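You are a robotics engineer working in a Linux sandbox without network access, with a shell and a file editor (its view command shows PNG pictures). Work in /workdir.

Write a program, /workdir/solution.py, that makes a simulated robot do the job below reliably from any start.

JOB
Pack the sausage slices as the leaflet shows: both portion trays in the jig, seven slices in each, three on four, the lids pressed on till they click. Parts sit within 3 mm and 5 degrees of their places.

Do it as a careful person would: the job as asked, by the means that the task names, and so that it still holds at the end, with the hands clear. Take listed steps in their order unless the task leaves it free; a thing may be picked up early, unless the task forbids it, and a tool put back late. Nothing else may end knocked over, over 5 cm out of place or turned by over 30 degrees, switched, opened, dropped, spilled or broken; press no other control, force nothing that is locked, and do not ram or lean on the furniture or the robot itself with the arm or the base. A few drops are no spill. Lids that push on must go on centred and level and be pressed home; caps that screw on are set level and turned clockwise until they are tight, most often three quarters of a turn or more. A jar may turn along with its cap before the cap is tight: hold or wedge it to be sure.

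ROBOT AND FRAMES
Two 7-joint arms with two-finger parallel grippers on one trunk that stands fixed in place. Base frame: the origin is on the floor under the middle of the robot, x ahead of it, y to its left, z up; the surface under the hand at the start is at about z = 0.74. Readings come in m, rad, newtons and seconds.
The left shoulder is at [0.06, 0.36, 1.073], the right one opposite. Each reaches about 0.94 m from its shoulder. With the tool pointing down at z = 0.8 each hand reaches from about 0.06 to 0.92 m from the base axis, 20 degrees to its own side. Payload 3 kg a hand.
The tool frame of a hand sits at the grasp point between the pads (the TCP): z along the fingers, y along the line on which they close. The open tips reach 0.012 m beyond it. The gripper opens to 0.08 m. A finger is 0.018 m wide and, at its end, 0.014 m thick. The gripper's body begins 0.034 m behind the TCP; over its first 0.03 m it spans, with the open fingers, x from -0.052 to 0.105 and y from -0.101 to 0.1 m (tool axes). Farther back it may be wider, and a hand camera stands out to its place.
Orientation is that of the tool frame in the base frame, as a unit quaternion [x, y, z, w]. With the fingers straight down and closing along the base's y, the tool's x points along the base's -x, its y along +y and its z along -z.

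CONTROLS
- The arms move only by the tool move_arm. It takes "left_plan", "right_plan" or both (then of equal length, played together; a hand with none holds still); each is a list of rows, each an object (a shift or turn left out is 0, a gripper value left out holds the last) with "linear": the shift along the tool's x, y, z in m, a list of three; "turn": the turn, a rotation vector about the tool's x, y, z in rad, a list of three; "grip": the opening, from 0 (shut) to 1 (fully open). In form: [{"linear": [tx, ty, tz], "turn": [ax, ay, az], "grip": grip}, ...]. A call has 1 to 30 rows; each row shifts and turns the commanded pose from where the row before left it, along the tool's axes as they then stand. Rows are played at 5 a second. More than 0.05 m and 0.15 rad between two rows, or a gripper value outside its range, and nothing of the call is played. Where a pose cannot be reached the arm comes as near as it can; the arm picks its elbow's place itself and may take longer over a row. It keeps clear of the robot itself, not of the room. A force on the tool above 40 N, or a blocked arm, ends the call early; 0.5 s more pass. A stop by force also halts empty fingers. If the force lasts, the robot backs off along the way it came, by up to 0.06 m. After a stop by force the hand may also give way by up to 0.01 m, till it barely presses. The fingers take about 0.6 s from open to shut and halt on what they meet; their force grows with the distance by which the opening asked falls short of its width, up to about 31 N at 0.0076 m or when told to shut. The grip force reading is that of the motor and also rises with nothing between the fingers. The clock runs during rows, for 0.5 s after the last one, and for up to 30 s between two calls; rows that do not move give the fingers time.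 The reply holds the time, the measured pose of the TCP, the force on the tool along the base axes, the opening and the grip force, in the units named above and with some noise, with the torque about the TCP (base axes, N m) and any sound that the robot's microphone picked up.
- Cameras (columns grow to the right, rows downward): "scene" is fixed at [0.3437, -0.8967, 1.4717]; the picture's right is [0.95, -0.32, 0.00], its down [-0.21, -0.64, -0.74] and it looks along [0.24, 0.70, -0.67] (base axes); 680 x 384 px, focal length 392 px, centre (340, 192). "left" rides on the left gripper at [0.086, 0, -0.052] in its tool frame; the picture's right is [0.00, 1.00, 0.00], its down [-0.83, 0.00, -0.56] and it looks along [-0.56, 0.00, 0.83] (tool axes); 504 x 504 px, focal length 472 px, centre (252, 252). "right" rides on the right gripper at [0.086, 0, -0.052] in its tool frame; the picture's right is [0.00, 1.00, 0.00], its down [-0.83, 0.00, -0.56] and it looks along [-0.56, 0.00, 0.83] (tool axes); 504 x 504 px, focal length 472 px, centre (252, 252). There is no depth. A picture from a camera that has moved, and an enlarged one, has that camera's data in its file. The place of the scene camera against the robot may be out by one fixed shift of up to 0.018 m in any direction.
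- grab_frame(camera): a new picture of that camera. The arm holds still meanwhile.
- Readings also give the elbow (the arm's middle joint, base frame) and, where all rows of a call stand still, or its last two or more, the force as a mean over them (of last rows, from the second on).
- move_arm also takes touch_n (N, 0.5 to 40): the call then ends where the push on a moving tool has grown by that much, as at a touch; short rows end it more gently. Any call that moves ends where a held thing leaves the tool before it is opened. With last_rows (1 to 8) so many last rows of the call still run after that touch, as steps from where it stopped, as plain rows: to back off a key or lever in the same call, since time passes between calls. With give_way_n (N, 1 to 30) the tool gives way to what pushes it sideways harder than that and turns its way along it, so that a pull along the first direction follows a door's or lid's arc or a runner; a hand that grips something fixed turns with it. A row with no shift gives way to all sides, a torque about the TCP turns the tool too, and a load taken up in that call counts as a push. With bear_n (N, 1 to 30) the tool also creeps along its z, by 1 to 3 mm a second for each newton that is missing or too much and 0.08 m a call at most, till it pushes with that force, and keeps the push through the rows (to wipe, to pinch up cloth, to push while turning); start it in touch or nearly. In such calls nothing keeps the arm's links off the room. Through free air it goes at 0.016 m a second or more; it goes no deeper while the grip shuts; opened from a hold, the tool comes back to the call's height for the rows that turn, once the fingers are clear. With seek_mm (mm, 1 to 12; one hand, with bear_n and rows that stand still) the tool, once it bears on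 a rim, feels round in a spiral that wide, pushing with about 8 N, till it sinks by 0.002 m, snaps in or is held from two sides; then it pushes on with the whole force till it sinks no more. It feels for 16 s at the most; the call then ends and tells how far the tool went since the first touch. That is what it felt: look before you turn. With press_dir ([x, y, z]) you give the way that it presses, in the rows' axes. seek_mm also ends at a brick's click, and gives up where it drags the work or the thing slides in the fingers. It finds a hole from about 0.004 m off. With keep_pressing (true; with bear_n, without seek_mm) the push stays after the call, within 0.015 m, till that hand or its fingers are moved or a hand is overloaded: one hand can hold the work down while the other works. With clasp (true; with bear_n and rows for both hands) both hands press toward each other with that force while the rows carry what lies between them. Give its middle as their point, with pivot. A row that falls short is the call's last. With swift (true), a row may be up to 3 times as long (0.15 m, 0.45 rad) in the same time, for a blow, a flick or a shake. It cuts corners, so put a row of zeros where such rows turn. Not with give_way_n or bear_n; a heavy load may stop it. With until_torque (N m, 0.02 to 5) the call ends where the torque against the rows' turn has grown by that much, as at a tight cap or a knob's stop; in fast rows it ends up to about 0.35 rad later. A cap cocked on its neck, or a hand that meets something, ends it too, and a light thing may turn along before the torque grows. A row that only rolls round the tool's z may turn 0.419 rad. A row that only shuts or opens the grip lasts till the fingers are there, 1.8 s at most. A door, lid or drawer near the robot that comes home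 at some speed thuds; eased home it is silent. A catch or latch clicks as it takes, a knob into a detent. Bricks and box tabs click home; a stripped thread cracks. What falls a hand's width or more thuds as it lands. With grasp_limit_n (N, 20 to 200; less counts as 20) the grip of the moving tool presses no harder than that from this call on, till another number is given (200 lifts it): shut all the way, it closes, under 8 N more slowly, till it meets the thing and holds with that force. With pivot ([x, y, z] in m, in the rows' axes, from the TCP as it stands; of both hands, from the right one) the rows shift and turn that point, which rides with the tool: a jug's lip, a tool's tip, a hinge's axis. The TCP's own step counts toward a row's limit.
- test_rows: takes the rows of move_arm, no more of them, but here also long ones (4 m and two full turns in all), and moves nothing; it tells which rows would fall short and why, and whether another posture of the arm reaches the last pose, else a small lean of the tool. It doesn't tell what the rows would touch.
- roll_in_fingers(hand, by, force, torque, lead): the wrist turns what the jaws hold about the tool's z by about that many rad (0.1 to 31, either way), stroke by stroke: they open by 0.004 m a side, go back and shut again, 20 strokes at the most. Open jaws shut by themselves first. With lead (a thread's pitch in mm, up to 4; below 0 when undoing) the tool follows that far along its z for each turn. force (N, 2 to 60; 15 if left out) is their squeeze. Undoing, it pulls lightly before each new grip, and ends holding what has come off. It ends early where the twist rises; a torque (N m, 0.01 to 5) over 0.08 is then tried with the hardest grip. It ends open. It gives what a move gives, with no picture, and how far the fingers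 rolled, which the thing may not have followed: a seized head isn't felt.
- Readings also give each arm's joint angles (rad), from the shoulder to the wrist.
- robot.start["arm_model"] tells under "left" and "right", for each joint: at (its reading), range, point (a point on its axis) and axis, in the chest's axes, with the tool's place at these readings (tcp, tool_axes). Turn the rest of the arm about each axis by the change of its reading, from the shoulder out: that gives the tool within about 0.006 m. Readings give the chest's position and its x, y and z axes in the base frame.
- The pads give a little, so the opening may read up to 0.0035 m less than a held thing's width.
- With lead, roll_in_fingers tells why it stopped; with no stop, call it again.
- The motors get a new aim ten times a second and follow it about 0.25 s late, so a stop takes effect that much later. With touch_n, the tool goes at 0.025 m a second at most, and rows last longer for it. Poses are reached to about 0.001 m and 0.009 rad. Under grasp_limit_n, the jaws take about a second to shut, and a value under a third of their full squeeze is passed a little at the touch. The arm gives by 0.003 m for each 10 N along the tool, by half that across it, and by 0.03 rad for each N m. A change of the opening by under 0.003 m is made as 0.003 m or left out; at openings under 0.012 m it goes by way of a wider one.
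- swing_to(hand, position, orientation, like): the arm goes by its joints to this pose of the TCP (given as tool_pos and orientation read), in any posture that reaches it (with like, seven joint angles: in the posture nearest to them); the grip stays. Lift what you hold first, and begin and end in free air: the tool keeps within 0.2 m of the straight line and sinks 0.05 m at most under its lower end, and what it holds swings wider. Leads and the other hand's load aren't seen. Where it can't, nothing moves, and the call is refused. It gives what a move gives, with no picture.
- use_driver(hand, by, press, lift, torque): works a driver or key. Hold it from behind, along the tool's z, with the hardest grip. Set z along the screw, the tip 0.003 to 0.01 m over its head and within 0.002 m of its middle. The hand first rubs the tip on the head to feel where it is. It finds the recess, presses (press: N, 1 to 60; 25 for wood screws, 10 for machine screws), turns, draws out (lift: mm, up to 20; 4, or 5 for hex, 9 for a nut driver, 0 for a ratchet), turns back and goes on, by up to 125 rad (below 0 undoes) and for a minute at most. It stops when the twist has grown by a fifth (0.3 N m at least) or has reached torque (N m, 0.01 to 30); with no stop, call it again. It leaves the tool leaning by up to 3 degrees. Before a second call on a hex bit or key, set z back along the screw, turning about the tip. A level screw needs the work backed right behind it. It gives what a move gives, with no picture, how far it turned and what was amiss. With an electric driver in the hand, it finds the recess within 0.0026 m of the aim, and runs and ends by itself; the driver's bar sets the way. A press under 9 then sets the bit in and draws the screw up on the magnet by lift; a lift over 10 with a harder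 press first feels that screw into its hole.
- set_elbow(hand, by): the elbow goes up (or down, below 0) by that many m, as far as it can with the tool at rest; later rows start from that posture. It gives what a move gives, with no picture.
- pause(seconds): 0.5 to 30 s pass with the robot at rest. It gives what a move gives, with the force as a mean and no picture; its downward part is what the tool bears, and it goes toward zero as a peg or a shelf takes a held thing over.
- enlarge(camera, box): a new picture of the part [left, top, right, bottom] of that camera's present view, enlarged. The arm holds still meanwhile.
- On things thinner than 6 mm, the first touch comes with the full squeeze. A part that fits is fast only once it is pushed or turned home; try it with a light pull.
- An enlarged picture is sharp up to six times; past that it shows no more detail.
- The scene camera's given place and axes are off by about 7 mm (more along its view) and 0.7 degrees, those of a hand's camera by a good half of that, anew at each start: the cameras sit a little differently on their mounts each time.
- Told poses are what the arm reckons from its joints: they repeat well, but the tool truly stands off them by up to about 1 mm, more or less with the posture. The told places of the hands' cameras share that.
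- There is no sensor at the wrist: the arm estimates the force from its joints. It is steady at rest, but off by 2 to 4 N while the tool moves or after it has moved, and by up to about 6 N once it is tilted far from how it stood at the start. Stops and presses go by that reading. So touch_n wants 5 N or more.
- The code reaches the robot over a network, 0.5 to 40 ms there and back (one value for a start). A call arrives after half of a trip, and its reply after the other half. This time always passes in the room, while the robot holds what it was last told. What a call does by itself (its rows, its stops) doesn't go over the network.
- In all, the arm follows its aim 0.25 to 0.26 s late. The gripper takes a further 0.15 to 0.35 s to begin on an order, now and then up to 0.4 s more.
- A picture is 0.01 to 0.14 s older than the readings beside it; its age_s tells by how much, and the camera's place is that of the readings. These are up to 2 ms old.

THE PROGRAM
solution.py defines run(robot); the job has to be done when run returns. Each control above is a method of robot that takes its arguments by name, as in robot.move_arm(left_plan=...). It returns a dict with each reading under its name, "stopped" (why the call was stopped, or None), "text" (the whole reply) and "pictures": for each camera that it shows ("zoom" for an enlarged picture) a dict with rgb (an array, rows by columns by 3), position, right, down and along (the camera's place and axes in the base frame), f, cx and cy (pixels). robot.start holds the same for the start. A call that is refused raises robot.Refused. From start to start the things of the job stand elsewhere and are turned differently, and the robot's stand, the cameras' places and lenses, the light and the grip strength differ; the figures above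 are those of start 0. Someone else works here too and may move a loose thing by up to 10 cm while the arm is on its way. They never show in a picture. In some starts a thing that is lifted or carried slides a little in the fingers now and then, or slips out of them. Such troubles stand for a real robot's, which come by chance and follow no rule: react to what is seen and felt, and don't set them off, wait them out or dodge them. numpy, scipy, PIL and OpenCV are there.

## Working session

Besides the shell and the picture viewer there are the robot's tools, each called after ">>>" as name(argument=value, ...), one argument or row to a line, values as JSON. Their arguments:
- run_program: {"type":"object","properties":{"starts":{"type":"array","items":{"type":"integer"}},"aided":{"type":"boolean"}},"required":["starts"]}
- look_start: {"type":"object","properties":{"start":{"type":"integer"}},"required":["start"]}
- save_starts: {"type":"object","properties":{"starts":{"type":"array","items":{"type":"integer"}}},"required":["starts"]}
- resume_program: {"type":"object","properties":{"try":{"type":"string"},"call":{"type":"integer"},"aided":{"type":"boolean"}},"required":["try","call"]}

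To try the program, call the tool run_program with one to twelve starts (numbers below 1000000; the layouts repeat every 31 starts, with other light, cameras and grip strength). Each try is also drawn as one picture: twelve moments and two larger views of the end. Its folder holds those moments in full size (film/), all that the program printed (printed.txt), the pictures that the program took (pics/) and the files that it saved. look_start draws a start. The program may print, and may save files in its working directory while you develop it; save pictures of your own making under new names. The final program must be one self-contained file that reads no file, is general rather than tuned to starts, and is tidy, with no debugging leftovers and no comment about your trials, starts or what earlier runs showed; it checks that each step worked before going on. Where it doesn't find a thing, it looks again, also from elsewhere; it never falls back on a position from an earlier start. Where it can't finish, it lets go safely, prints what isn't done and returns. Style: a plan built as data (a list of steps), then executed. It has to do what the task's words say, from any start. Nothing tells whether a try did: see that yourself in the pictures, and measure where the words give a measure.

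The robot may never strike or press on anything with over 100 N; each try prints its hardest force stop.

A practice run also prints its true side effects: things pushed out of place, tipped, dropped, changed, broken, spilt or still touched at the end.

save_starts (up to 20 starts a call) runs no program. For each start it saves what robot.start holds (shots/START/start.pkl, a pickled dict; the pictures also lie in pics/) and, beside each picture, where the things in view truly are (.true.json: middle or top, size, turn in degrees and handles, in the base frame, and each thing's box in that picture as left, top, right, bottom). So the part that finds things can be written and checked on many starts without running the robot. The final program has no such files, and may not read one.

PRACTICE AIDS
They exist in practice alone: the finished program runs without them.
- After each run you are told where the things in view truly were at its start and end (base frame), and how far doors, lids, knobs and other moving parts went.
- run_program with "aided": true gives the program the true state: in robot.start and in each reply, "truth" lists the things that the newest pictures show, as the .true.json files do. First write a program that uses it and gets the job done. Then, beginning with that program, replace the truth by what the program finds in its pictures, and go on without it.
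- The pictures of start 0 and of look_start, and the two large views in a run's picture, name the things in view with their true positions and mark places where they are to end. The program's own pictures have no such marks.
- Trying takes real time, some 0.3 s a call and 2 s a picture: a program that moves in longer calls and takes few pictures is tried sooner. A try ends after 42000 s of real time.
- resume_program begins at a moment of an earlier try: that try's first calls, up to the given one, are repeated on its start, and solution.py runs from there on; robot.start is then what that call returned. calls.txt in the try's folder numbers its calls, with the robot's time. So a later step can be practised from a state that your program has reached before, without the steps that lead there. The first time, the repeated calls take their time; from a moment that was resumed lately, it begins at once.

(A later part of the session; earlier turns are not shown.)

```bash
cd /workdir && cat src/c_arm.py src/d_handle.py
```

```text
# ---------------------------------------------------------------- arms

def hand_points(opening, closed):
    """Points on the underside of the hand, and of the room that its fingers sweep as they shut to a width."""
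    along = np.linspace(-FINGER_WIDTH / 2, FINGER_WIDTH / 2, 7)
    finger = np.r_[lattice(along, np.linspace(closed / 2, opening / 2 + FINGER, 9), [-TIP]),
                   lattice(along, [opening / 2 + FINGER + 0.004], [0.014])]
    body = lattice(np.linspace(-0.105, 0.052, 33), np.linspace(-0.101, 0.101, 42), [0.034])
    return np.r_[finger, finger * [1, -1, 1], body]


class Arm:
    """One arm. Its aims are poses of the hand: at the TCP, with z up the fingers and the camera toward -x."""

    TOOL = Pose([0, 0, 0], np.diag([-1.0, 1.0, -1.0]))
    CAMERA = Pose.of([-0.086, 0.0, 0.052], tilt=-0.593)     # it looks down its z
    WRIST = 0.207           # from the TCP to the wrist's centre
    WRIST_MIDDLE, WRIST_SWING = -0.785, 2.70
    FOLD, STRETCH = 0.235, 0.707            # how near to the shoulder the wrist may be, and how far from it
    UPPER_ARM, FOREARM = 0.327, 0.393

    def __init__(self, robot, side):
        self.robot, self.side = robot, side
        self.reply = robot.start
        self.base = Pose([0, 0, 0])     # turns this arm's own reckoning into the one that both arms share
        self.mount = np.zeros(6)        # how the camera sits off its told pose
        self.parked = False
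        self.stuck = False              # whether it couldn't follow a move
        self.clicked = False            # whether a click was heard since this was last cleared

    def reading(self, name):
        return self.reply[f"{self.side}_{name}"]

    @property
    def hand(self):
        axes = Rotation.from_quat(self.reading("orientation")).as_matrix()
        return self.base @ Pose(self.reading("tool_pos"), axes) @ self.TOOL

    @property
    def holding(self):
        return self.reading("finger_force") > 6.0 and self.reading("gripper_width") > 0.0015

    @property
    def elbow_up(self):
        """Whether the elbow is over the line from the shoulder to the wrist, and hasn't swung aside."""
        normal = np.cross(self.wrist(self.hand), self.reading("elbow") - SHOULDER[self.side])
        return abs(normal[2]) < 0.35 * np.linalg.norm(normal)

    def bearing(self, aim):
        x, y, _ = aim.p - SHOULDER[self.side]
        return np.arctan2(y, x)

    def wrist_turn(self, aim):
        """How far the last joint is from the middle of its range at this aim."""
        return wrap(SIGN[self.side] * (aim.yaw - self.bearing(aim)) - self.WRIST_MIDDLE)

    def turn(self, start, end):
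        """The change of yaw between two aims, the way round that the wrist allows."""
        return (self.bearing(end) - self.bearing(start)
                + SIGN[self.side] * (self.wrist_turn(end) - self.wrist_turn(start)))

    def wrist(self, aim):
        """The way from the shoulder to the wrist's hinge, which stands off the tool's axis."""
        centre, axis = aim.apply([0, 0, self.WRIST]) - SHOULDER[self.side], aim.R[:, 2]
        across = centre - (centre @ axis) * axis
        return centre - 0.088 * across / np.linalg.norm(across)

    def stretch(self, aim):
        return np.linalg.norm(self.wrist(aim))

    def bend(self, aim):
        """The angle from the forearm down to the tool, with the elbow up. Near zero the wrist is apt to flip."""
        (*way, z), length = self.wrist(aim), self.stretch(aim)
        corner = np.arccos(np.clip((length ** 2 + self.FOREARM ** 2 - self.UPPER_ARM ** 2)
                                   / (2 * length * self.FOREARM), -1, 1))
        forearm = np.arctan2(np.hypot(*way), -z) - corner - 0.212
        return forearm + np.arctan2(aim.R[:2, 2] @ way / np.hypot(*way), aim.R[2, 2])

    def reaches(self, aim, with_ease=False):
        fold, bend = (0.28, 0.5) if with_ease else (self.FOLD, 0.0)
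        return (abs(self.wrist_turn(aim)) <= self.WRIST_SWING and fold <= self.stretch(aim) <= self.STRETCH
                and self.bend(aim) >= bend)

    def viewing(self, point, distance, yaw, tilt, roll=0.0):
        """The aim that puts a point in the middle of the camera's picture."""
        return Pose.of(point, yaw, tilt, roll) @ Pose(-self.CAMERA.apply([0, 0, -distance]))

    def viewpoint(self, point, distance, slant):
        """The handiest aim from which the camera sees a point along a line with this slant (x, y), or None."""
        def cost(aim):
            line = (aim @ self.CAMERA).R[:, 2]
            return 8 * np.linalg.norm(line[:2] - slant) + 0.2 * abs(self.turn(self.hand, aim)) + abs(aim.roll)

        aims = [self.viewing(point, distance, *angles) for angles in
                product(np.radians(np.arange(-180, 180, 15)), (0.0, 0.15, 0.3, 0.45, 0.55), (-0.25, 0.0, 0.25))]
        return next((aim for aim in sorted(aims, key=cost) if self.reaches(aim, with_ease=True)), None)

    def call(self, control, **arguments):
        try:
            self.reply = control(**arguments)
        except self.robot.Refused as refusal:
            raise Trouble(f"a move of the {self.side} arm was refused: {refusal}") from refusal
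        self.clicked |= bool(re.search("heard.*(snap|click)", self.reply["text"]))

    def play(self, rows, **options):
        """Play rows; returns why they were stopped, if they were."""
        for first in range(0, len(rows), 30):
            self.call(self.robot.move_arm, **{f"{self.side}_plan": rows[first:first + 30]}, **options)
            if self.reply["stopped"]:
                break
        return self.reply["stopped"]

    def rows(self, aim, step):
        """The rows of a way from the measured pose to an aim that is straight for both the TCP and the wrist."""
        start = last = self.hand
        first, final = (rotvec(pose.R @ pose.levelled().R.T) for pose in (start, aim))
        way, lean, turn = aim.p - start.p, final - first, self.turn(start, aim)
        count = int(max(np.linalg.norm(way) / step, (np.linalg.norm(lean) + abs(turn)) / 0.13)) + 1
        rows = []
        for share in np.arange(1, count + 1) / count:
            pose = Pose(start.p + share * way, rot(first + share * lean) @ rot([0, 0, start.yaw + share * turn]))
            change, last = (last @ self.TOOL).inverse() @ pose @ self.TOOL, pose
            rows.append({"linear": change.p.tolist(), "turn": rotvec(change.R).tolist()})
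        return rows

    def arrived(self, aim, within):
        miss = aim.inverse() @ self.hand
        return np.linalg.norm(miss.p) < within and np.linalg.norm(rotvec(miss.R)) < 12 * within

    def move(self, aim, step=0.04, opening=None):
        """Go straight to an aim through free air: in short legs while the elbow is aside and could meet the room."""
        start, self.parked = self.hand, False
        for leg in range(6):
            rows = self.rows(aim, step)
            if leg < 3 and self.hand.distance(aim) > 0.08 and not self.elbow_up:
                self.call(self.robot.set_elbow, hand=self.side, by=0.2)
                rows = self.rows(aim, step)[:None if self.elbow_up else 4]
            if opening is not None:
                rows[0]["grip"] = opening / FULL_OPENING
            if self.play(rows + [{}, {}]):
                raise Trouble(f"the {self.side} arm was stopped: {self.reply['stopped']}")
            if self.arrived(aim, 0.004):
                return
        self.stuck = True
        self.play(self.rows(start, step) + [{}, {}])
        raise Trouble(f"the {self.side} arm fell short of {np.round(aim.p, 3)}")

    def untangle(self, rest):
        """If the arm got stuck or its wrist has flipped, go up and swing to a resting pose in a plain posture."""
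        if self.stuck or abs(self.reading("joint angles")[4]) > 1.5:
            self.play(self.rows(self.hand.at(max(self.hand.z, rest.z - 0.06)), 0.02) + [{}, {}])
            if self.hand.z > rest.z - 0.15:
                self.call(self.robot.swing_to, hand=self.side, position=rest.p.tolist(),
                          orientation=Rotation.from_matrix((rest @ self.TOOL).R).as_quat().tolist(),
                          like=list(self.robot.start[f"{self.side}_joint angles"]))
            self.stuck = False

    def settle(self, aim):
        """Make up for what friction in the joints has left of the way to an aim."""
        for _ in range(3):
            if not self.arrived(aim, 0.0008):
                self.move(aim, 0.015)

    def feel(self, aim, force=7.0, step=0.004, **options):
        """Go slowly toward an aim; returns whether a touch cut the way short."""
        stopped = self.play(self.rows(aim, step), touch_n=force, **options)
        if stopped and "left the tool" in stopped:
            raise Trouble(f"the {self.side} arm was stopped: {stopped}")
        return bool(stopped)

    def lower(self, aim, slack):
        """Come straight down on an aim, ready to stop; a touch may end the way this far above it."""
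        self.settle(aim.at(self.hand.z))
        if not self.feel(aim):
            self.settle(aim)
        elif self.hand.z > aim.z + slack and self.feel(aim) and self.hand.z > aim.z + slack:
            raise Trouble(f"the {self.side} hand met something on its way down")

    def rise(self, z):
        if self.hand.z < z - 0.003:
            self.move(self.hand.at(z), 0.02)

    def wait(self):
        self.play([{}, {}])

    def grip(self, opening):
        self.play([{"grip": opening / FULL_OPENING}], grasp_limit_n=20)

    def look(self):
        """A view from the hand's camera, without the fingers."""
        view = View(self.robot.grab_frame(camera=self.side)["pictures"][self.side], self.base, self.mount)
        inside = self.reading("gripper_width") / 2
        for sign in (-1, 1):
            across = sign * np.array([inside - 0.001, inside + FINGER + 0.003])
            view.hide(self.hand.apply(lattice([-0.0105, 0.01], across, [-TIP - 0.001, 0.04])))
        return view


# ---------------------------------------------------------------- the table and what lies on it

# places: frames on a thing's top whose y is the line on which the fingers close; bite: how far the tips go below
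# that top, at best and at the least; squeezes: the openings asked, one after the other, till the thing is held.
Grip = namedtuple("Grip", "places width bite least_bite openings squeezes")
GRIPS = {
    "tray": Grip([Pose([x, y, TRAY_HEIGHT]) for x in (0, -0.025, 0.025) for y in (-0.0555, 0.0555)],
                 0.003, 0.018, 0.005, (0.028, 0.016), (0.0,)),
    "slice": Grip([Pose([x, 0, SLICE_THICKNESS / 2]) for x in (0, -0.012, 0.012, -0.024, 0.024)],
                  0.030, 0.008, 0.004, (0.046, 0.042, 0.039), (0.028, 0.0245, 0.021)),
    "lid": Grip([Pose([x, 0, 0]) for x in (0, -0.03, 0.03)], 0.043, 0.010, 0.005, (0.062,), (0.035,)),
}
RESTING_HEIGHT = {"tray": 0.0, "slice": PLATE + SLICE_THICKNESS / 2, "lid": LID_HEIGHT}
LOOKOUTS = {
    "right": [(0.58, -0.10), (0.48, -0.28), (0.54, -0.44), (0.54, -0.60), (0.74, -0.54), (0.74, -0.34), (0.76, -0.14)],
    "left": [(0.54, 0.06), (0.48, 0.20), (0.54, 0.34), (0.54, 0.48), (0.74, 0.42), (0.74, 0.23), (0.76, 0.04)],
}
SEARCH_GRID = [Pose(p) for p in lattice([0.46, 0.63, 0.80], np.arange(-0.66, 0.6, 0.15), [0])]
JIG_VIEWS = [(0, 0.55, 0.34), (0, 0.0, 0.33), (45, 0.1, 0.20), (90, 0.5, 0.36), (90, 0.0, 0.30),
             (135, 0.1, 0.20), (180, 0.3, 0.34), (180, 0.0, 0.24), (-45, 0.3, 0.25)]
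SLANTS = [(0.0, 0.0), (-0.2, -0.3), (-0.2, 0.3), (0.35, 0.0)]

Grasp = namedtuple("Grasp", "cost arm thing aim opening")
Load = namedtuple("Load", "arm thing hold opening")      # hold: the thing's pose in the hand's frame


class Thing:
    def __init__(self, shape, pose, astray=False):
        self.shape, self.pose = shape, pose
        self.astray = astray    # whether it may have left that pose
        self.origin = pose      # where it was last taken up
        self.berth = None       # where it was first taken up
        self.rescues = 0


class Handler:
    """Knows where things lie, and finds, takes, carries and sets down any of them."""

    def __init__(self, robot):
        self.arms = {side: Arm(robot, side) for side in ("right", "left")}
        self.table = NOMINAL_TABLE
        self.things = []
        self.spots = []         # poses in which a slice may be put by
        self.load = None

    def relief(self, without):
        return Relief(self.table, [thing.pose.apply(body) for thing in self.things for body in thing.shape.bodies
                                   if thing is not without and not thing.astray])

    @property
    def clicked(self):
        return any(arm.clicked for arm in self.arms.values())

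    def arms_by_readiness(self):
        return sorted(self.arms.values(), key=lambda arm: arm.parked)

    def rest(self, arm):
        return Pose([0.42, SIGN[arm.side] * 0.48, self.table + 0.29])

    def park(self, arm):
        if not arm.parked:
            arm.untangle(self.rest(arm))
            arm.rise(self.table + 0.14)
            arm.move(self.rest(arm))
            arm.parked = True

    def travel(self, arm, aim, opening):
        """Bring an empty hand to an aim, over everything on the table and with the other arm out of the way."""
        for other in self.arms.values():
            if other is not arm:
                self.park(other)
        arm.untangle(self.rest(arm))
        height = self.table + (0.13 if any(thing.astray for thing in self.things) else 0.075)
        arm.rise(height)
        arm.move(aim.at(max(aim.z, height)), opening=opening)
        if aim.z < height:
            arm.move(aim, 0.02)

    def lookouts(self, arm):
        for x, y in LOOKOUTS[arm.side]:
            self.travel(arm, arm.viewing([x, y, self.table], 0.40, 0.0, 0.45 if x < 0.6 else 0.15), FULL_OPENING)
            yield arm.look()

    def look_at(self, arm, point, distance, slant=(0.0, 0.0)):
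        aim = arm.viewpoint(point, distance, slant)
        if aim is None:
            raise Trouble(f"the {arm.side} camera can't be brought over {np.round(point, 3)}")
        self.travel(arm, aim, FULL_OPENING)
        return arm.look()

    def sight(self, arm, shape, guess, distance, rise=0.0):
        """The pose of a thing near a guess, seen from a second and a third side if need be; or None."""
        for slant in SLANTS[:3]:
            result = measure([self.look_at(arm, guess.p, distance, slant)], shape, guess, 0.01, rise)
            if result.good(0.6, 0.65):
                return result.pose
        return None

    def locate(self, thing):
        """Find a thing anew, however it lies: first along the way that it last went, then ever farther off."""
        shape, relief = thing.shape, self.relief(thing)
        known = [other.pose for other in self.things if other.shape is shape and not other.astray]
        way = [Pose(p) for p in np.linspace(thing.pose.p, thing.origin.p, 1 + round(thing.pose.distance(thing.origin) / 0.13))]
        for place in way + sorted(SEARCH_GRID, key=thing.pose.distance):
            for _ in range(2):
                point = place.at(self.table + 0.015).p
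                arm = min(self.arms.values(), key=lambda arm: arm.stretch(Pose(point)) + 0.1 * arm.parked)
                views = [self.look_at(arm, point, 0.26 if shape is SLICE else 0.33, slant) for slant in SLANTS]
                pose = find_stray(views, shape, self.table + RESTING_HEIGHT[shape.name], known, relief)
                if pose is None:
                    break
                if pose.distance(place) < 0.06:
                    thing.pose = pose
                    return
                place = pose
        raise Trouble(f"a {shape.name} wasn't found")

    @staticmethod
    def reaching(arm, frame, depth, roll=0.0):
        """The aim with the finger tips this deep under a frame, tilted as little as the reach allows; or None."""
        for tilt in [np.clip(frame.tilt, -0.15, 0.5), *np.arange(0, 0.66, 0.05)]:
            skew = tilt - frame.tilt
            height = TIP * np.cos(skew) + FINGER_WIDTH / 2 * abs(np.sin(skew)) - depth
            aim = Pose.of(frame.apply([0, 0, height]), frame.yaw, tilt, roll)
            if arm.reaches(aim):
                return aim
        return None

    def grasps(self, thing, arms):
        """The ways to take a thing that are in reach and leave room for the hand."""
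        grip, relief = GRIPS[thing.shape.name], self.relief(thing)
        hands = {opening: hand_points(opening, grip.width) for opening in grip.openings}
        frames = [(place, frame) for place in grip.places for frame in (thing.pose @ place).both_ways()]
        for arm, (place, frame) in product(arms, frames):
            for roll in {np.clip(frame.roll, -0.3, 0.3), 0.0} if abs(frame.roll) < 0.75 else ():
                aim = self.reaching(arm, frame, grip.bite + grip.width / 2 * abs(np.sin(frame.roll - roll)), roll)
                if aim is None:
                    continue
                awkward = arm.stretch(aim) + 20 * abs(place.p[0]) + (aim.inverse() @ frame).lean + 0.1 * arm.parked
                for opening, points in hands.items():
                    lift = max(0.0, 0.0015 - relief.gaps(aim.apply(points)).min())
                    if grip.bite - lift >= grip.least_bite:
                        yield Grasp(awkward + 150 * lift - 30 * opening, arm, thing, aim.shifted(z=lift), opening)

    def hover(self, grasp):
        self.travel(grasp.arm, grasp.aim.shifted(z=0.06 if grasp.thing.shape is SLICE else 0.035), grasp.opening)

    def pinch(self, grasp):
        """Come down from the hover and shut the fingers, no harder than the thing needs."""
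        arm, thing = grasp.arm, grasp.thing
        arm.lower(grasp.aim, 0.002)
        for opening in GRIPS[thing.shape.name].squeezes:
            arm.grip(opening)
            arm.wait()
            if arm.holding:
                return
        arm.grip(grasp.opening)
        raise Trouble(f"the {thing.shape.name} isn't between the fingers")

    def take(self, grasp):
        thing = grasp.thing
        thing.astray, thing.origin, thing.berth = True, thing.pose, thing.berth or thing.pose
        self.pinch(grasp)
        self.load = Load(grasp.arm, thing, grasp.arm.hand.inverse() @ thing.pose, grasp.opening)

    def carry(self, aim):
        """Bring the load over an aim, clear of everything on the table."""
        arm, thing, hold, _ = self.load
        points = np.r_[hold.apply(np.concatenate(thing.shape.bodies) - [0, 0, 0.01]), [[0, 0, -TIP]]]
        hang = -min((points @ pose.R.T)[:, 2].min() for pose in (arm.hand, aim))
        height = max(self.relief(thing).heights.max(), self.table + PLATE + TRAY_HEIGHT) + 0.011 + hang
        arm.untangle(self.rest(arm))
        arm.rise(height)
        arm.move(aim.at(max(height, arm.hand.z)), 0.03)
        if not arm.holding:
            raise Trouble(f"the {thing.shape.name} is no longer in the fingers")

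    def measure_load(self):
        """See where the load now is in the fingers; returns its pose in the hand's frame."""
        arm, thing, hold, _ = self.load
        shape = thing.shape
        if shape is LID:        # It gives in the grip.
            shape = shape._replace(outline=shape.outline * [1, arm.reading("gripper_width") / GRIPS["lid"].width, 1])
        guesses = [arm.hand @ hold @ Pose([x, 0, 0]) for x in (0, -0.007, 0.007)]
        result = best_fit([arm.look()], shape, guesses, [0.005, 0.001, 0.0002, 0, 0.003, 0.03], 0.006, "strength")
        if not result.good(0.2, 0.3):
            raise Trouble(f"the {thing.shape.name} isn't seen where it should be in the fingers")
        self.load = self.load._replace(hold=arm.hand.inverse() @ result.pose)
        return self.load.hold

    def release(self, opening=None):
        arm, thing, hold, wide = self.load
        thing.pose, self.load = arm.hand @ hold, None
        arm.grip(opening or wide)
        return thing

    def set_down(self, takers):
        """Put the load by: a slice on a free spot where one of these arms can take it, anything else on its berth."""
        arm, thing, hold, _ = self.load
        options = self.stagings(takers) if thing.shape is SLICE else self.berthings(arm, thing, hold)
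        _, aim, spot = min(options, key=lambda option: option[0], default=(0, thing.pose @ hold.inverse(), None))
        self.carry(aim)
        arm.lower(aim, 0.02)
        self.release()
        if spot is not None:
            thing.pose, thing.astray = thing.pose.levelled().at(spot.z), False

    @staticmethod
    def berthings(arm, thing, hold):
        """The ways to put a thing back on its berth: (cost, aim, None)."""
        aims = [way @ hold.inverse() for way in (thing.berth or thing.pose).both_ways()]
        return [(abs(arm.turn(arm.hand, aim)), aim, None) for aim in aims if arm.reaches(aim)]

    def stagings(self, takers):
        """The ways to lay the held slice on a free spot: (cost, aim, spot)."""
        arm, thing, hold, _ = self.load
        relief = self.relief(thing)
        room = lattice(np.linspace(-0.045, 0.045, 19), np.linspace(-0.028, 0.028, 12), [0])
        lowest = np.r_[hold.apply(oval(0.044, 0.0, 0, -SLICE_THICKNESS / 2)), lattice([-0.009, 0.009], [0], [-TIP])]
        for spot in (way for spot in self.spots for way in spot.both_ways()):
            if relief.under(spot.apply(room)).max() > spot.z:
                continue
            level = spot @ hold.inverse()
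            tilts = sorted(np.arange(0, 0.66, 0.05), key=lambda tilt: abs(tilt - level.tilt))
            aim = next(filter(arm.reaches, (Pose.of(level.p, level.yaw, tilt) for tilt in tilts)), None)
            if aim is not None:
                aim = aim.shifted(z=spot.z - SLICE_THICKNESS / 2 + 0.001 - aim.apply(lowest)[:, 2].min())
                upright = {taker: spot.both_ways()[taker.side == "right"].shifted(z=0.01) for taker in takers}
                stretch = min(taker.stretch(pick) + 2 * (not taker.reaches(pick)) for taker, pick in upright.items())
                on_table = spot.z < self.table + RESTING_HEIGHT["slice"] - 0.001
                yield stretch + on_table + 0.2 * abs(aim.tilt - level.tilt) + 0.1 * spot.distance(arm.hand), aim, spot

    def shift(self, thing, goal):
        """Slide a thing to a goal close by, without lifting it."""
        grasp = min(self.grasps(thing, self.arms.values()), key=lambda grasp: grasp.cost, default=None)
        if grasp is None:
            raise Trouble(f"there is no room to take hold of the {thing.shape.name}")
        self.hover(grasp)
        self.pinch(grasp)
        grasp.arm.feel(goal @ thing.pose.inverse() @ grasp.arm.hand, 10, 0.002)
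        grasp.arm.grip(grasp.opening)

    def touches(self, thing, motion):
        """The ways to put the finger tips on a slice so that they can follow a motion: (cost, arm, aim)."""
        relief, points = self.relief(thing), hand_points(NARROW_OPENING, NARROW_OPENING)
        offsets = lattice([0, -0.02, 0.02], [0, -0.008, 0.008], [SLICE_THICKNESS / 2])
        for arm, offset, quarter in product(self.arms.values(), offsets, range(4)):
            frame = Pose.of(thing.pose.apply(offset), thing.pose.yaw + quarter * np.pi / 2)
            start = self.reaching(arm, frame, 0.0)
            if start is not None and arm.reaches(motion @ start):
                gap = min(relief.gaps(aim.apply(points)).min() for aim in (start, motion @ start))
                yield (300 * max(0.002 - gap, 0) + 30 * np.linalg.norm(offset[:2]) + start.lean + 0.3 * arm.parked
                       + 0.5 * (quarter % 2 == 0) + 0.1 * abs(arm.turn(arm.hand, start))), arm, start

    def drag(self, thing, motions):
        """Slide a slice under a light touch of the finger tips, by the first of these changes of pose in reach."""
        for motion in motions:
            options = list(self.touches(thing, motion))
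            if options:
                break
        else:
            raise Trouble("a slice can't be reached to be dragged")
        _, arm, start = min(options, key=lambda option: option[0])
        self.travel(arm, start.shifted(z=0.045), NARROW_OPENING)
        arm.settle(start.shifted(z=0.045))
        arm.feel(start.shifted(z=0.008))
        if not arm.feel(start.shifted(z=-0.008), 6, 0.002):
            raise Trouble("the slice wasn't felt under the finger tips")
        end = (motion @ arm.hand).shifted(z=-0.0005)
        arm.feel(end, 12, 0.003, **({"bear_n": 4} if end.distance(arm.hand) > 0.012 else {}))

    def room_for(self, thing):
        """Shifts of a slice, sorted by how free their way is and how much room they make for the fingers."""
        relief = self.relief(thing)
        underside = thing.pose.apply(np.r_[oval(0.044, 0.015, 0, -0.005), oval(0.03, 0.005, 0, -0.005)])
        across = thing.pose.levelled().apply(lattice(np.linspace(-0.01, 0.01, 5), np.linspace(-0.037, 0.037, 26), [0]))

        def cost(shift):
            way = underside + np.linspace(0, 1, 20)[:, None, None] * shift
            rubbing = np.maximum(-relief.gaps(way) - 0.002, 0).mean(1)
            ground = np.median(relief.under(way[-1]))
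            bumps = np.maximum(relief.under(np.r_[way[-1], across + shift]) - ground - 0.002, 0).mean()
            return 5 * (rubbing.max() - rubbing[0]) + bumps + 0.005 * np.linalg.norm(shift)

        shifts = [rot([0, 0, angle]) @ [length, 0, 0] for angle in np.radians(np.arange(0, 360, 15))
                  for length in (0.02, 0.035, 0.05, 0.08, 0.12, 0.16)]
        return map(Pose, sorted(shifts, key=cost))
```

```bash
cd /workdir && cat src/e_job.py src/z_debug.py
```

```text
# ---------------------------------------------------------------- the job

# layer is 0 or 1; index counts slices from the middle of the tray.
Step = namedtuple("Step", "action side layer index", defaults=(None, None, None))
SIDES = ("right", "left")
LAYERS = [(-1.5, 1.5, -0.5, 0.5), (-1, 1, 0)]
PLAN = (
    [Step("calibrate", side) for side in SIDES]
    + [Step("survey")]
    + [Step("load_tray", side) for side in SIDES]
    + [Step("lay_slice", side, layer, index) for layer in (0, 1) for side in SIDES for index in LAYERS[layer]]
    + [Step(action, side) for side in SIDES for action in ("set_lid", "press_lid")]
    + [Step("centre_pack", side) for side in SIDES]
    + [Step("stand_clear")]
)
MOST_TROUBLES = 8           # for one step
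GOOD_FIT = 0.4              # a thing is nudged if it is off by more than this share of what the job allows


def describe(step):
    return " ".join(str(part) for part in step if part is not None)


def misfit(pose, goal):
    """How far a pose is from its goal, as a share of what the job allows."""
    return max(pose.distance(goal) / 0.003, abs(wrap(pose.yaw - goal.yaw, np.pi)) / np.radians(5))


class Packer(Handler):
    """Carries out the steps of the plan, and puts right what goes wrong between them."""

    def __init__(self, robot):
        super().__init__(robot)
        self.jig = None
        self.done = {}          # for each finished step, the thing that it packed or None
        self.seats = {}         # for each side, the pose of the tray in its pocket
        self.unchecked = set()  # the sides whose packs were touched since the last look into them
        self.troubles = Counter()

    def pending(self):
        return [step for step in PLAN if step not in self.done]

    def pack(self, side):
        return {step: thing for step, thing in self.done.items() if thing and step.side == side}

    def loose(self, shape):
        return [thing for thing in self.things
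                if thing.shape is shape and not thing.astray and thing not in self.done.values()]

    def place(self, step):
        """Where the thing of a step belongs."""
        if step.action == "load_tray":
            return self.jig @ Pose([0, SIGN[step.side] * POCKET_Y, 0])
        if step.action == "lay_slice":
            inside = Pose.of([step.index * PITCH, 0, PLATE + (step.layer + 0.5) * SLICE_THICKNESS], -np.pi / 2)
        else:
            inside = Pose([0, 0, LID_HOME])
        return self.seats[step.side] @ inside

    def servers(self, side):
        """The arms that reach all of a pack, the readier first."""
        return [arm for arm in self.arms_by_readiness() if arm.side == side or all(
            arm.stretch(self.seats[side] @ Pose([x, 0, 0.02])) < arm.STRETCH for x in (-0.06, 0.06))]

    def look_at_pack(self, side, height, distance):
        """A view down on a pack, from a little elsewhere after each trouble with the present step."""
        slant = np.array(SLANTS[self.troubles[self.pending()[0]] % len(SLANTS)]) / 2
        return self.look_at(self.servers(side)[0], self.seats[side].apply([0, 0, height]), distance, slant)

    def find_jig(self):
        for arm in self.arms.values():
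            for view in self.lookouts(arm):
                for glimpse in search(view, JIG, self.table + PLATE, 4, 0.01, seen=0.5):
                    pose = self.sight(arm, JIG, glimpse.pose, 0.38, 0.01)
                    if pose is not None:
                        return Pose.of(pose.p, wrap(pose.yaw, np.pi))
        raise Trouble("the jig wasn't found")

    def fetch(self, shape, plans):
        """Take the loose thing with the cheapest of the plans (cost, grasp, goal); returns that goal."""
        def cheapest(things, arms):
            options = [plan for thing in things for grasp in self.grasps(thing, arms) for plan in plans(grasp)]
            if not options:
                for thing in things[:1]:
                    thing.astray = True
                raise Trouble(f"there is no way to take a {shape.name}")
            return min(options, key=lambda plan: plan[0])[1:]

        grasp, _ = cheapest(self.loose(shape), self.arms.values())
        arm, thing = grasp.arm, grasp.thing
        if shape is SLICE:
            self.hover(grasp)
            result = measure([arm.look()], shape, thing.pose, 0.01)
            pose = result.pose if result.good(0.5, 0.6) else None
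        else:
            pose = self.sight(arm, shape, thing.pose, 0.25)
        if pose is not None:
            thing.pose = pose
            grasp, goal = cheapest([thing], [arm])
            self.hover(grasp)
            result = measure([arm.look()], shape, pose, 0.004)
            if result.good(0.1, 0.5) and result.pose.distance(pose) < 0.007:
                self.take(grasp)
                return goal
        thing.astray = True
        raise Trouble(f"a {shape.name} is no longer where it was seen")

    def fetch_for(self, shape, step):
        """Take a tray or a lid, which may go in either way round; returns its goal."""
        def plans(grasp):
            arm, thing = grasp.arm, grasp.thing
            for goal in self.place(step).both_ways():
                put = goal @ thing.pose.inverse() @ grasp.aim
                if arm.reaches(put) and put.tilt > -0.15:
                    yield (grasp.cost + 5 * thing.pose.distance(goal) + 0.3 * abs(arm.turn(grasp.aim, put))
                           + put.lean - 10 * (thing.rescues > 0)), grasp, goal

        return self.fetch(shape, plans)

    # The steps.

    def calibrate(self, step):
        """Find the jig and its height with one arm, and how that arm's camera sits on its mount."""
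        arm, sign = self.arms[step.side], SIGN[step.side]
        jig = self.jig or self.find_jig()
        probe = jig @ Pose([0, sign * POCKET_Y, TIP])
        self.travel(arm, probe.shifted(z=0.035), NARROW_OPENING)
        if not arm.feel(probe.shifted(z=-0.02), step=0.002):
            raise Trouble("the jig's plate wasn't felt")
        jig = jig.at(arm.hand.z - TIP)
        views = []
        for yaw, tilt, distance in JIG_VIEWS:
            point = jig.apply([0, sign * (0.09 if distance < 0.28 else 0.01), 0])
            aim = arm.viewing(point, distance, -sign * np.radians(yaw), tilt)
            if arm.reaches(aim):
                self.travel(arm, aim, FULL_OPENING)
                views.append(arm.look())
                for post in JIG_POSTS:
                    views[-1].hide(jig.apply(post))
        result = fit(views, JIG, jig, [0.02, 0.02, 0, 0, 0, 0.05], 0.016, arm.mount)
        if len(views) < 4 or not result.good(0.25, 0.75):
            arm.mount[:] = 0
            raise Trouble(f"the {arm.side} camera couldn't be calibrated")
        self.jig = self.jig or result.pose
        arm.base = self.jig @ result.pose.inverse()
        self.table, self.things = self.jig.z - PLATE, [Thing(JIG, self.jig)]

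    def survey(self, _):
        """Find the trays, slices, lids and steel sheets. What isn't seen counts as astray and is looked for next."""
        views = [view for arm in self.arms_by_readiness() for view in self.lookouts(arm)]
        for shape, count in ((TRAY, 2), (SLICE, 14), (LID, 2)):
            z = self.table + RESTING_HEIGHT[shape.name]
            fits = distinct([result for view in views for result in search(view, shape, z, count + 1)], 0.03)[:count]
            self.things += [Thing(shape, result.pose) for result in fits]
            self.things += [Thing(shape, self.jig, astray=True) for _ in range(count - len(fits))]
        self.spots = sorted((thing.pose for thing in self.loose(SLICE)), key=lambda pose: pose.p[1])
        for row in (self.spots[:7], self.spots[-7:]) if len(self.spots) >= 7 else ():
            x, y, _ = np.array([spot.p for spot in row]).T
            guess = Pose.of([x.mean(), y.mean(), self.table], -np.polyfit(y, x, 1)[0])
            self.things.append(Thing(SHEET, measure(views, SHEET, guess, 0.014).pose))
        self.spots += [tray.pose.at(self.table + SLICE_THICKNESS / 2) for tray in self.loose(TRAY)]

    def load_tray(self, step):
        goal = self.fetch_for(TRAY, step)
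        arm, put = self.load.arm, goal @ self.load.hold.inverse()
        self.carry(put)
        arm.settle(put.at(arm.hand.z))
        arm.feel(put.shifted(z=0.016))
        arm.feel(put.shifted(z=-0.004), step=0.002)
        tray = self.release(0.02)
        probe = self.place(step) @ Pose([PITCH / 2, 0, PLATE + TIP])
        if not arm.reaches(probe):
            probe = probe.both_ways()[1]
        self.travel(arm, probe.shifted(z=0.05), NARROW_OPENING)
        arm.feel(probe.shifted(z=0.016))
        arm.feel(probe.shifted(z=-0.005), step=0.002)
        if arm.hand.z > probe.z + 0.002:
            raise Trouble("the tray doesn't sit on the jig's plate")
        tray.astray, self.seats[step.side] = False, self.place(step)
        self.unchecked.add(step.side)
        return tray

    def lay_slice(self, step):
        def plans(grasp):
            arm, goal = grasp.arm, self.place(step)
            hold = grasp.aim.inverse() @ grasp.thing.pose
            if (arm in self.servers(step.side) and hold.lean < 0.02 and abs(hold.p[0]) < 0.003
                    and abs(arm.wrist_turn(goal @ hold.inverse())) < arm.WRIST_SWING - 0.2):
                yield grasp.cost, grasp, goal
            else:
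                yield grasp.cost + 3, grasp, None

        for _ in range(4):
            goal = self.fetch(SLICE, plans)
            if goal is not None:
                break
            self.set_down(self.servers(step.side))
        else:
            raise Trouble("no slice could be taken upright")
        arm, floor = self.load.arm, goal.z - (step.layer + 0.5) * SLICE_THICKNESS
        at_end = abs(step.index) > 1
        if at_end:
            goal = goal @ Pose([0, -np.sign(step.index) * 0.01525, 0])
        beside = any(step._replace(index=index) in self.done
                     for index in ((-0.5, 0.5) if at_end else (step.index - 1, step.index + 1)))
        # The tips stay over the slices beside the place, else over the lower layer or the ribs of the tray's floor.
        tips = floor + step.layer * SLICE_THICKNESS + (0.012 if beside else 0.0025 if step.layer else 0.0075)
        over = (goal @ self.load.hold.inverse()).levelled()
        aside = over @ Pose([-0.065, 0, 0])     # From here the slice's end isn't seen against other slices.
        self.carry(aside if step.layer and arm.reaches(aside) else over)
        arm.lower((goal @ self.measure_load().inverse()).levelled().at(tips + TIP), 0.003)
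        self.unchecked.add(step.side)
        thing = self.release(0.039)
        if at_end:
            self.push_to_end(arm, step, tips - 0.001)
        thing.astray = False
        return thing

    def push_to_end(self, arm, step, tips):
        """A finger doesn't fit between an end slice and the wall, so the slice is pushed the last of the way."""
        tray = self.seats[step.side]
        start = Pose.of([*tray.p[:2], tips + TIP], arm.hand.yaw)
        arm.rise(start.z + 0.022)
        arm.move(start.at(arm.hand.z), opening=NARROW_OPENING)
        arm.lower(start, 0.002)
        way = abs(step.index) * PITCH + 0.0005 - SLICE_WIDTH / 2 - FINGER - arm.reading("gripper_width") / 2
        outward = np.sign(step.index) * tray.R[:, 0]
        arm.feel(start.shifted(*way * outward), 12)
        arm.move(start.shifted(*(way - 0.004) * outward).shifted(z=0.002))

    def set_lid(self, step):
        goal = self.fetch_for(LID, step)
        arm = self.load.arm
        self.carry(goal @ self.load.hold.inverse())
        put = goal @ self.measure_load().inverse()
        arm.settle(put.at(arm.hand.z))
        for each in self.arms.values():
            each.clicked = False
        arm.feel(put.shifted(z=0.01))
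        arm.feel(put, 6, 0.002)
        lid = self.release()
        pose = goal if self.clicked else self.sight(arm, LID, goal, 0.19, 0.004)
        if pose is None or misfit(pose, goal) > 1 or pose.z > goal.z + 0.005:
            raise Trouble("the lid doesn't lie centred on its tray")
        lid.astray = False
        return lid

    def press_lid(self, step):
        """Press with the finger tips, a little harder each time, till the lid clicks."""
        arm, home = self.servers(step.side)[0], self.place(step)
        for x in (0, -0.045, 0.045):
            if not self.clicked:
                self.press(arm, home @ Pose([x, 0, TIP]))
        if not self.clicked:
            self.lose(Step("set_lid", step.side), "the lid didn't click")

    def press(self, arm, aim):
        aim = min(filter(arm.reaches, aim.both_ways()), key=lambda way: abs(arm.turn(arm.hand, way)), default=aim)
        self.travel(arm, aim.shifted(z=0.025), NARROW_OPENING)
        arm.settle(aim.shifted(z=0.025))
        arm.feel(aim.shifted(z=-0.003), 6, 0.002)
        for _ in range(20):
            if arm.clicked or arm.reading("contact_force")[2] > 33:
                break
            arm.play(arm.rows(arm.hand.shifted(z=-0.001), 0.01) + [{}, {}])
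        arm.move(aim.shifted(z=0.025), 0.01)

    def centre_pack(self, step):
        """Slide a closed pack to the middle of its pocket, which is measured in the same picture."""
        lid = self.done[Step("set_lid", step.side)]
        for nudges_left in (3, 2, 1, 0):
            view = self.look_at_pack(step.side, LID_HOME, 0.30)
            label = measure([view], LID, self.place(step), 0.006)
            for post in JIG_POSTS:
                view.hide(self.jig.apply(post))
            for seat in self.seats.values():
                view.hide(seat.apply(np.r_[rectangle(0.16, 0.114, 0), rectangle(0.17, 0.124, 0.036)]))
            plate = measure([view], JIG, self.jig, 0.005)
            if not label.good(0.6, 0.6):
                raise Trouble("the lid isn't seen on its tray")
            jig = plate.pose if plate.good(0.1, 0.7) else self.jig
            lid.pose, goal = label.pose, jig @ Pose([0, SIGN[step.side] * POCKET_Y, LID_HOME])
            if misfit(lid.pose, goal) < (0.3 if nudges_left else 1):
                return
            if nudges_left:
                self.shift(lid, goal)
        raise Trouble("the pack won't stay in the middle of its pocket")

    def stand_clear(self, _):
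        for arm in self.arms.values():
            self.park(arm)

    # Between the steps.

    def put_right(self):
        """Deal with a thing left in the hand, with things astray and with packs that were touched."""
        if self.load:
            self.load.arm.wait()
            if self.load.arm.holding:
                self.set_down(self.arms.values())
            else:
                self.release()
        for thing in self.things:
            for _ in range(5):
                if thing.astray:
                    self.rescue(thing)
            if thing.astray:
                raise Trouble(f"a {thing.shape.name} couldn't be got free")
        for side in sorted(self.unchecked):
            self.check_pack(side)
            self.unchecked.remove(side)

    def lose(self, step, why):
        self.done.pop(step).astray = True
        raise Trouble(why)

    def rescue(self, thing):
        """Find a thing that fell or was moved, and get it out of the way of the packs."""
        thing.rescues += 1
        self.locate(thing)
        near = {side for side in SIDES if self.pack(side) and Step("set_lid", side) not in self.done
                and thing.pose.distance(self.seats[side]) < 0.2}
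        self.unchecked |= near
        if thing.shape is SLICE:
            self.rescue_slice(thing)
        elif near and thing.pose.z > self.table + RESTING_HEIGHT[thing.shape.name] + 0.008:
            self.uncover(thing)
        else:
            thing.astray = False

    def uncover(self, thing):
        """Take a tray or a lid off an open pack and back to its berth."""
        grasps = [grasp for grasp in self.grasps(thing, self.arms.values())
                  if self.berthings(grasp.arm, thing, grasp.aim.inverse() @ thing.pose)]
        if not grasps:
            raise Trouble(f"there is no way to take a {thing.shape.name} off the pack")
        self.put_by(min(grasps, key=lambda grasp: grasp.cost))

    def put_by(self, grasp):
        self.hover(grasp)
        self.take(grasp)
        self.set_down(self.arms.values())

    def rescue_slice(self, thing):
        """A slice goes back on a sheet. If it is hemmed in, it is first dragged free, unless it lies in a place."""
        grasp = min(self.grasps(thing, self.arms.values()), key=lambda grasp: grasp.cost, default=None)
        gaps = [step for step in self.pending() if step.action == "lay_slice" and step.layer == self.pending()[0].layer
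                and coincide(thing.pose, self.place(step))]
        if grasp and thing.rescues % 3:
            self.put_by(grasp)
        elif gaps:
            self.done[gaps[0]], thing.astray = thing, False
        else:
            self.drag(thing, self.room_for(thing))

    def check_pack(self, side):
        """Look down into an open pack, and nudge the slices that aren't well within their bounds."""
        pack, nudges = self.pack(side), Counter()
        slices = [step for step in pack if step.action == "lay_slice"]
        while pack:
            view = self.look_at_pack(side, 0.02, 0.215)
            self.measure_tray(view, Step("load_tray", side))
            off = [step for step in slices if self.measure_slice(view, step) > GOOD_FIT and nudges[step] < 3]
            if not off:
                break
            nudges[off[0]] += 1
            self.drag(pack[off[0]], [self.place(off[0]) @ pack[off[0]].pose.inverse()])
        for step in nudges:
            if misfit(pack[step].pose, self.place(step)) > 1:
                self.lose(step, "a slice won't stay in its place")

    def measure_tray(self, view, step):
        result = measure([view], TRAY, self.place(step), 0.005)
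        if result.good(0.5, 0.6):
            self.seats[step.side] = result.pose
        elif len(self.pack(step.side)) == 1:
            self.lose(step, "the tray isn't seen in its pocket")
        self.done[step].pose = self.seats[step.side]

    def measure_slice(self, view, step):
        """Measure a packed slice, unless another lies on it; returns its misfit."""
        thing = self.done[step]
        thing.pose = goal = self.place(step)
        if not any(step._replace(layer=step.layer + 1, index=step.index + half) in self.done for half in (-0.5, 0.5)):
            guesses = [goal @ Pose([0, y, 0]) for y in (0, 0.005, -0.005)]
            result = best_fit([view], SLICE, guesses, [0.006, 0.006, 0, 0, 0, 0.1], 0.005)
            if not result.good(0.5, 0.45):
                self.lose(step, "a slice isn't seen in its place")
            thing.pose = result.pose
        return misfit(thing.pose, goal)

    def give_up(self):
        """Lay down what is held, right where it is, and take the hands away."""
        try:
            if self.load:
                arm = self.load.arm
                arm.feel(arm.hand.at(self.table + TIP))
                self.release()
            self.stand_clear(None)
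        except Trouble as trouble:
            print(trouble)


def run(robot):
    packer = Packer(robot)
    while packer.pending():
        try:
            packer.put_right()
            step = packer.pending()[0]
            packer.done[step] = getattr(packer, step.action)(step)
        except Trouble as trouble:
            step = packer.pending()[0]
            print(f"{describe(step)}: {trouble}")
            packer.troubles[step] += 1
            if packer.troubles[step] > MOST_TROUBLES:
                packer.give_up()
                print("Not done:", "; ".join(map(describe, packer.pending())))
                return


# ================================================================ development logging
import pickle as _pk, time as _time, traceback as _tb, builtins as _bi
np.set_printoptions(precision=4, suppress=True, linewidth=170)
_LOG = []; _OUT = []; _S = dict(truth=[], n=0, pic=0, quiet=0, packer=None, drops=0, said=set()); _STRAYS = []
_DROP = {'slice':0.25,'tray':0.6,'lid':0.8,'each':1,'late':0.5,'seed':3}
def _note(*a): _OUT.append(f"[{_S['n']:4d}] " + ' '.join(str(x) for x in a))
def print(*a):
    _note('PRINT', *a)
    if not _DROP or 'Not done' in str(a[0]) or 'Traceback' in str(a[0]): _bi.print(f"[{_S['n']}]", ' '.join(map(str, a))[:700 if 'Traceback' in str(a[0]) else 130])
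def _r(v, k=1000, d=1): return np.round(np.array(v, float) * k, d).tolist()
def _ang(p): return _r([p.yaw, p.tilt, p.roll], 57.3, 0)
def _true(name, p):
    T = [t for t in _S['truth'] or [] if name in t['name'] and (name != 'tray' or 'lid' not in t['name']) and 'sheet' not in t['name']]
    return min(T, key=lambda t: np.linalg.norm(np.array(t['centre']) - p), default=None)
def _err(shape, pose):
    mid = pose.apply([0, 0, dict(tray=0.016, lid=-0.011).get(shape.name, 0)])
    t = _true(shape.name, mid)
    if t is None: return ''
    c = np.array(t['centre'])
    if np.linalg.norm(c - mid) > 0.06: return 'no truth'
    dy = np.degrees(np.arctan2(pose.R[1, 0], pose.R[0, 0])) - t['yaw'] - (0 if shape.name == 'slice' else 90)
    return f"ERR {_r(mid - c)} {wrap(dy, 360 if shape.name == 'slice' else 180):.1f} tilt {np.degrees(pose.lean):.0f}/{t['tilt']}"
class _Proxy:
    def __init__(s, r):
        s.r = r; s.start = r.start; s.Refused = r.Refused; _S['truth'] = r.start.get('truth')
        s.rng = np.random.default_rng(int(abs(r.start['right_tool_pos'][0]) * 1e5) + _DROP.get('seed', 0))
    def __getattr__(s, name):
        def call(**k):
            _S['n'] += 1
            P = _S['packer']; dropped = False
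            h = 'left' if 'left_plan' in k else 'right'
            if name == 'move_arm' and P and P.load and _S.get('carrying') and len(k[h + '_plan']) > 3 and 'touch_n' not in k:
                rows = k[h + '_plan']; t = P.load.thing; far = len(rows) > 7
                if getattr(t, 'drops', 0) < _DROP.get('each', 1) and s.rng.random() < _DROP.get(t.shape.name, 0) * (1 if far else 0.1):
                    i = int(s.rng.integers(int(_DROP.get('late', 0) * len(rows)), len(rows) - 1)); t.drops = getattr(t, 'drops', 0) + 1
                    rows = [dict(w) for w in rows[:i + 2]]; rows[max(i - 1, 0)]['grip'] = (P.load.arm.reading('gripper_width') + 0.014) / FULL_OPENING
                    k = {h + '_plan': rows}; dropped = True
            r = getattr(s.r, name)(**k)
            if dropped: r = dict(r, stopped='TEST DROP left the tool'); _S['drops'] += 1
            if r.get('truth') is not None: _S['truth'] = r['truth']
            rec = dict(r)
            if r.get('pictures'):
                _S['pic'] = _S['n']
                rec['pictures'] = {c: {a: b for a, b in p.items() if a != 'rgb'} for c, p in r['pictures'].items()}
            _LOG.append((name, k, rec))
            if name == 'swing_to': _note('    SWING', k['hand'], r[k['hand'] + '_joint angles'], r['stopped'] or '')
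            if name == 'set_elbow': _note('    elbow', k['hand'], _r(r[k['hand'] + '_elbow'], d=0), r['stopped'] or '')
            if name == 'move_arm':
                extra = [l for l in r['text'].split('\n') if not l.startswith(('time_s', 'left', 'right', 'chest', 'truth', 'stopped')) and l not in _S['said']]
                _S['said'] |= {l for l in extra if 'hardest' in l}
                if extra or r['stopped']: _note('   ', h, 'STOP' if r['stopped'] else '', (r['stopped'] or '')[:150], extra or '', _r(r[h + '_tool_pos']), r[h + '_contact_force'], r[h + '_gripper_width'])
            return r
        return call
def _wrap_method(cls, name, after=None, before=None):
    f = getattr(cls, name)
    def g(self, *a, **k):
        if before: before(self, *a)
        elif after is None: _note(name, *[describe(x)[len(x.action):] if isinstance(x, Step) else x.shape.name if isinstance(x, Thing) else getattr(x, 'side', x) for x in a if isinstance(x, (str, Step, Arm, Thing))])
        r = f(self, *a, **k)
        if after: after(self, r, *a)
        return r
    setattr(cls, name, g)
def _logged(name, loud):
    f = globals()[name]
    def g(*a, **k):
        _S['quiet'] += 1
        try: r = f(*a, **k)
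        finally: _S['quiet'] -= 1
        if loud and not _S['quiet']:
            guess = a[2][0] if isinstance(a[2], list) else a[2]
            _note(f"    {name} {a[1].name} moved {_r(r.pose.p - guess.p)} {wrap(r.pose.yaw - guess.yaw) * 57.3:.1f} seen {r.seen:.2f} sup {r.support:.2f}", _err(a[1], r.pose))
        return r
    globals()[name] = g
for _n in ('fit', 'best_fit', 'measure'): _logged(_n, True)
for _n in ('search', 'find_stray'): _logged(_n, False)
_fs = find_stray
def find_stray(views, shape, z, known, relief):
    t = _time.time(); r = _fs(views, shape, z, known, relief)
    _STRAYS.append(dict(n=_S['n'], shape=shape.name, z=z, known=[(p.p, p.R) for p in known], found=r and (r.p, r.R), table=_S['packer'].table,
                        things=[(t.shape.name, t.pose.p, t.pose.R, t.astray) for t in _S['packer'].things], nviews=len(views)))
    _note(f"    stray {shape.name} {_time.time() - t:.0f}s", *(['NONE'] if r is None else [_r(r.p, d=0), _ang(r), _err(shape, r)]))
    return r
for _n in ('calibrate', 'survey', 'load_tray', 'lay_slice', 'set_lid', 'press_lid', 'centre_pack', 'set_down', 'rescue', 'check_pack', 'give_up'): _wrap_method(Packer, _n)
_wrap_method(Packer, '__init__', lambda s, r, *a: _S.update(packer=s))
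_wrap_method(Packer, 'calibrate', lambda s, r, st: _note('    mount', _r(s.arms[st.side].mount), 'jig', _r((s.arms[st.side].base.inverse() @ s.jig).p, d=2), round((s.arms[st.side].base.inverse() @ s.jig).yaw, 5)))
_wrap_method(Packer, 'measure_load', None, lambda s: _note('    in hand'))
_wrap_method(Packer, 'survey', lambda s, r, *a: _note('    found', dict(Counter(t.shape.name for t in s.things if not t.astray))))
_wrap_method(Packer, 'pinch', lambda s, r, g: _note('    pinch', g.arm.reading('gripper_width'), g.arm.reading('finger_force')),
             lambda s, g: _note('    grasp', g.arm.side, _r(g.aim.p, d=0), _ang(g.aim), 'open', g.opening, 'hold', _r((g.aim.inverse() @ g.thing.pose).p, d=0)))
_wrap_method(Packer, 'touches', None, lambda s, t, m: _note('    DRAG', _r(t.pose.p, d=0), _r((m @ t.pose).p - t.pose.p), round(m.yaw * 57.3, 1)))
_wrap_method(Packer, 'shift', None, lambda s, t, g: _note('    SHIFT', t.shape.name, _r(g.p - t.pose.p)))
MOST_TROUBLES = 5
_loc = Packer.locate
def _l(self, thing):
    try: return _loc(self, thing)
    except Trouble as t:
        if 'found' in str(t): raise RuntimeError('NOT FOUND')
        raise
Packer.locate = _l
_carry = Packer.carry
def _c(self, aim):
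    _S['carrying'] = True
    try: return _carry(self, aim)
    finally: _S['carrying'] = False
Packer.carry = _c
_run = run
def run(robot):
    t = _time.time()
    try: _run(_Proxy(robot))
    except Exception:
        print(_tb.format_exc()[-700:] + 'Traceback')
    finally:
        _note('real', round(_time.time() - t), 's', 'drops', _S['drops'])
        open('notes.txt', 'w').write('\n'.join(_OUT) + '\n')
        _pk.dump(({k: v for k, v in robot.start.items() if k != 'pictures'}, _LOG), open('log.pkl', 'wb'))
        _pk.dump(_STRAYS, open('strays.pkl', 'wb'))
```

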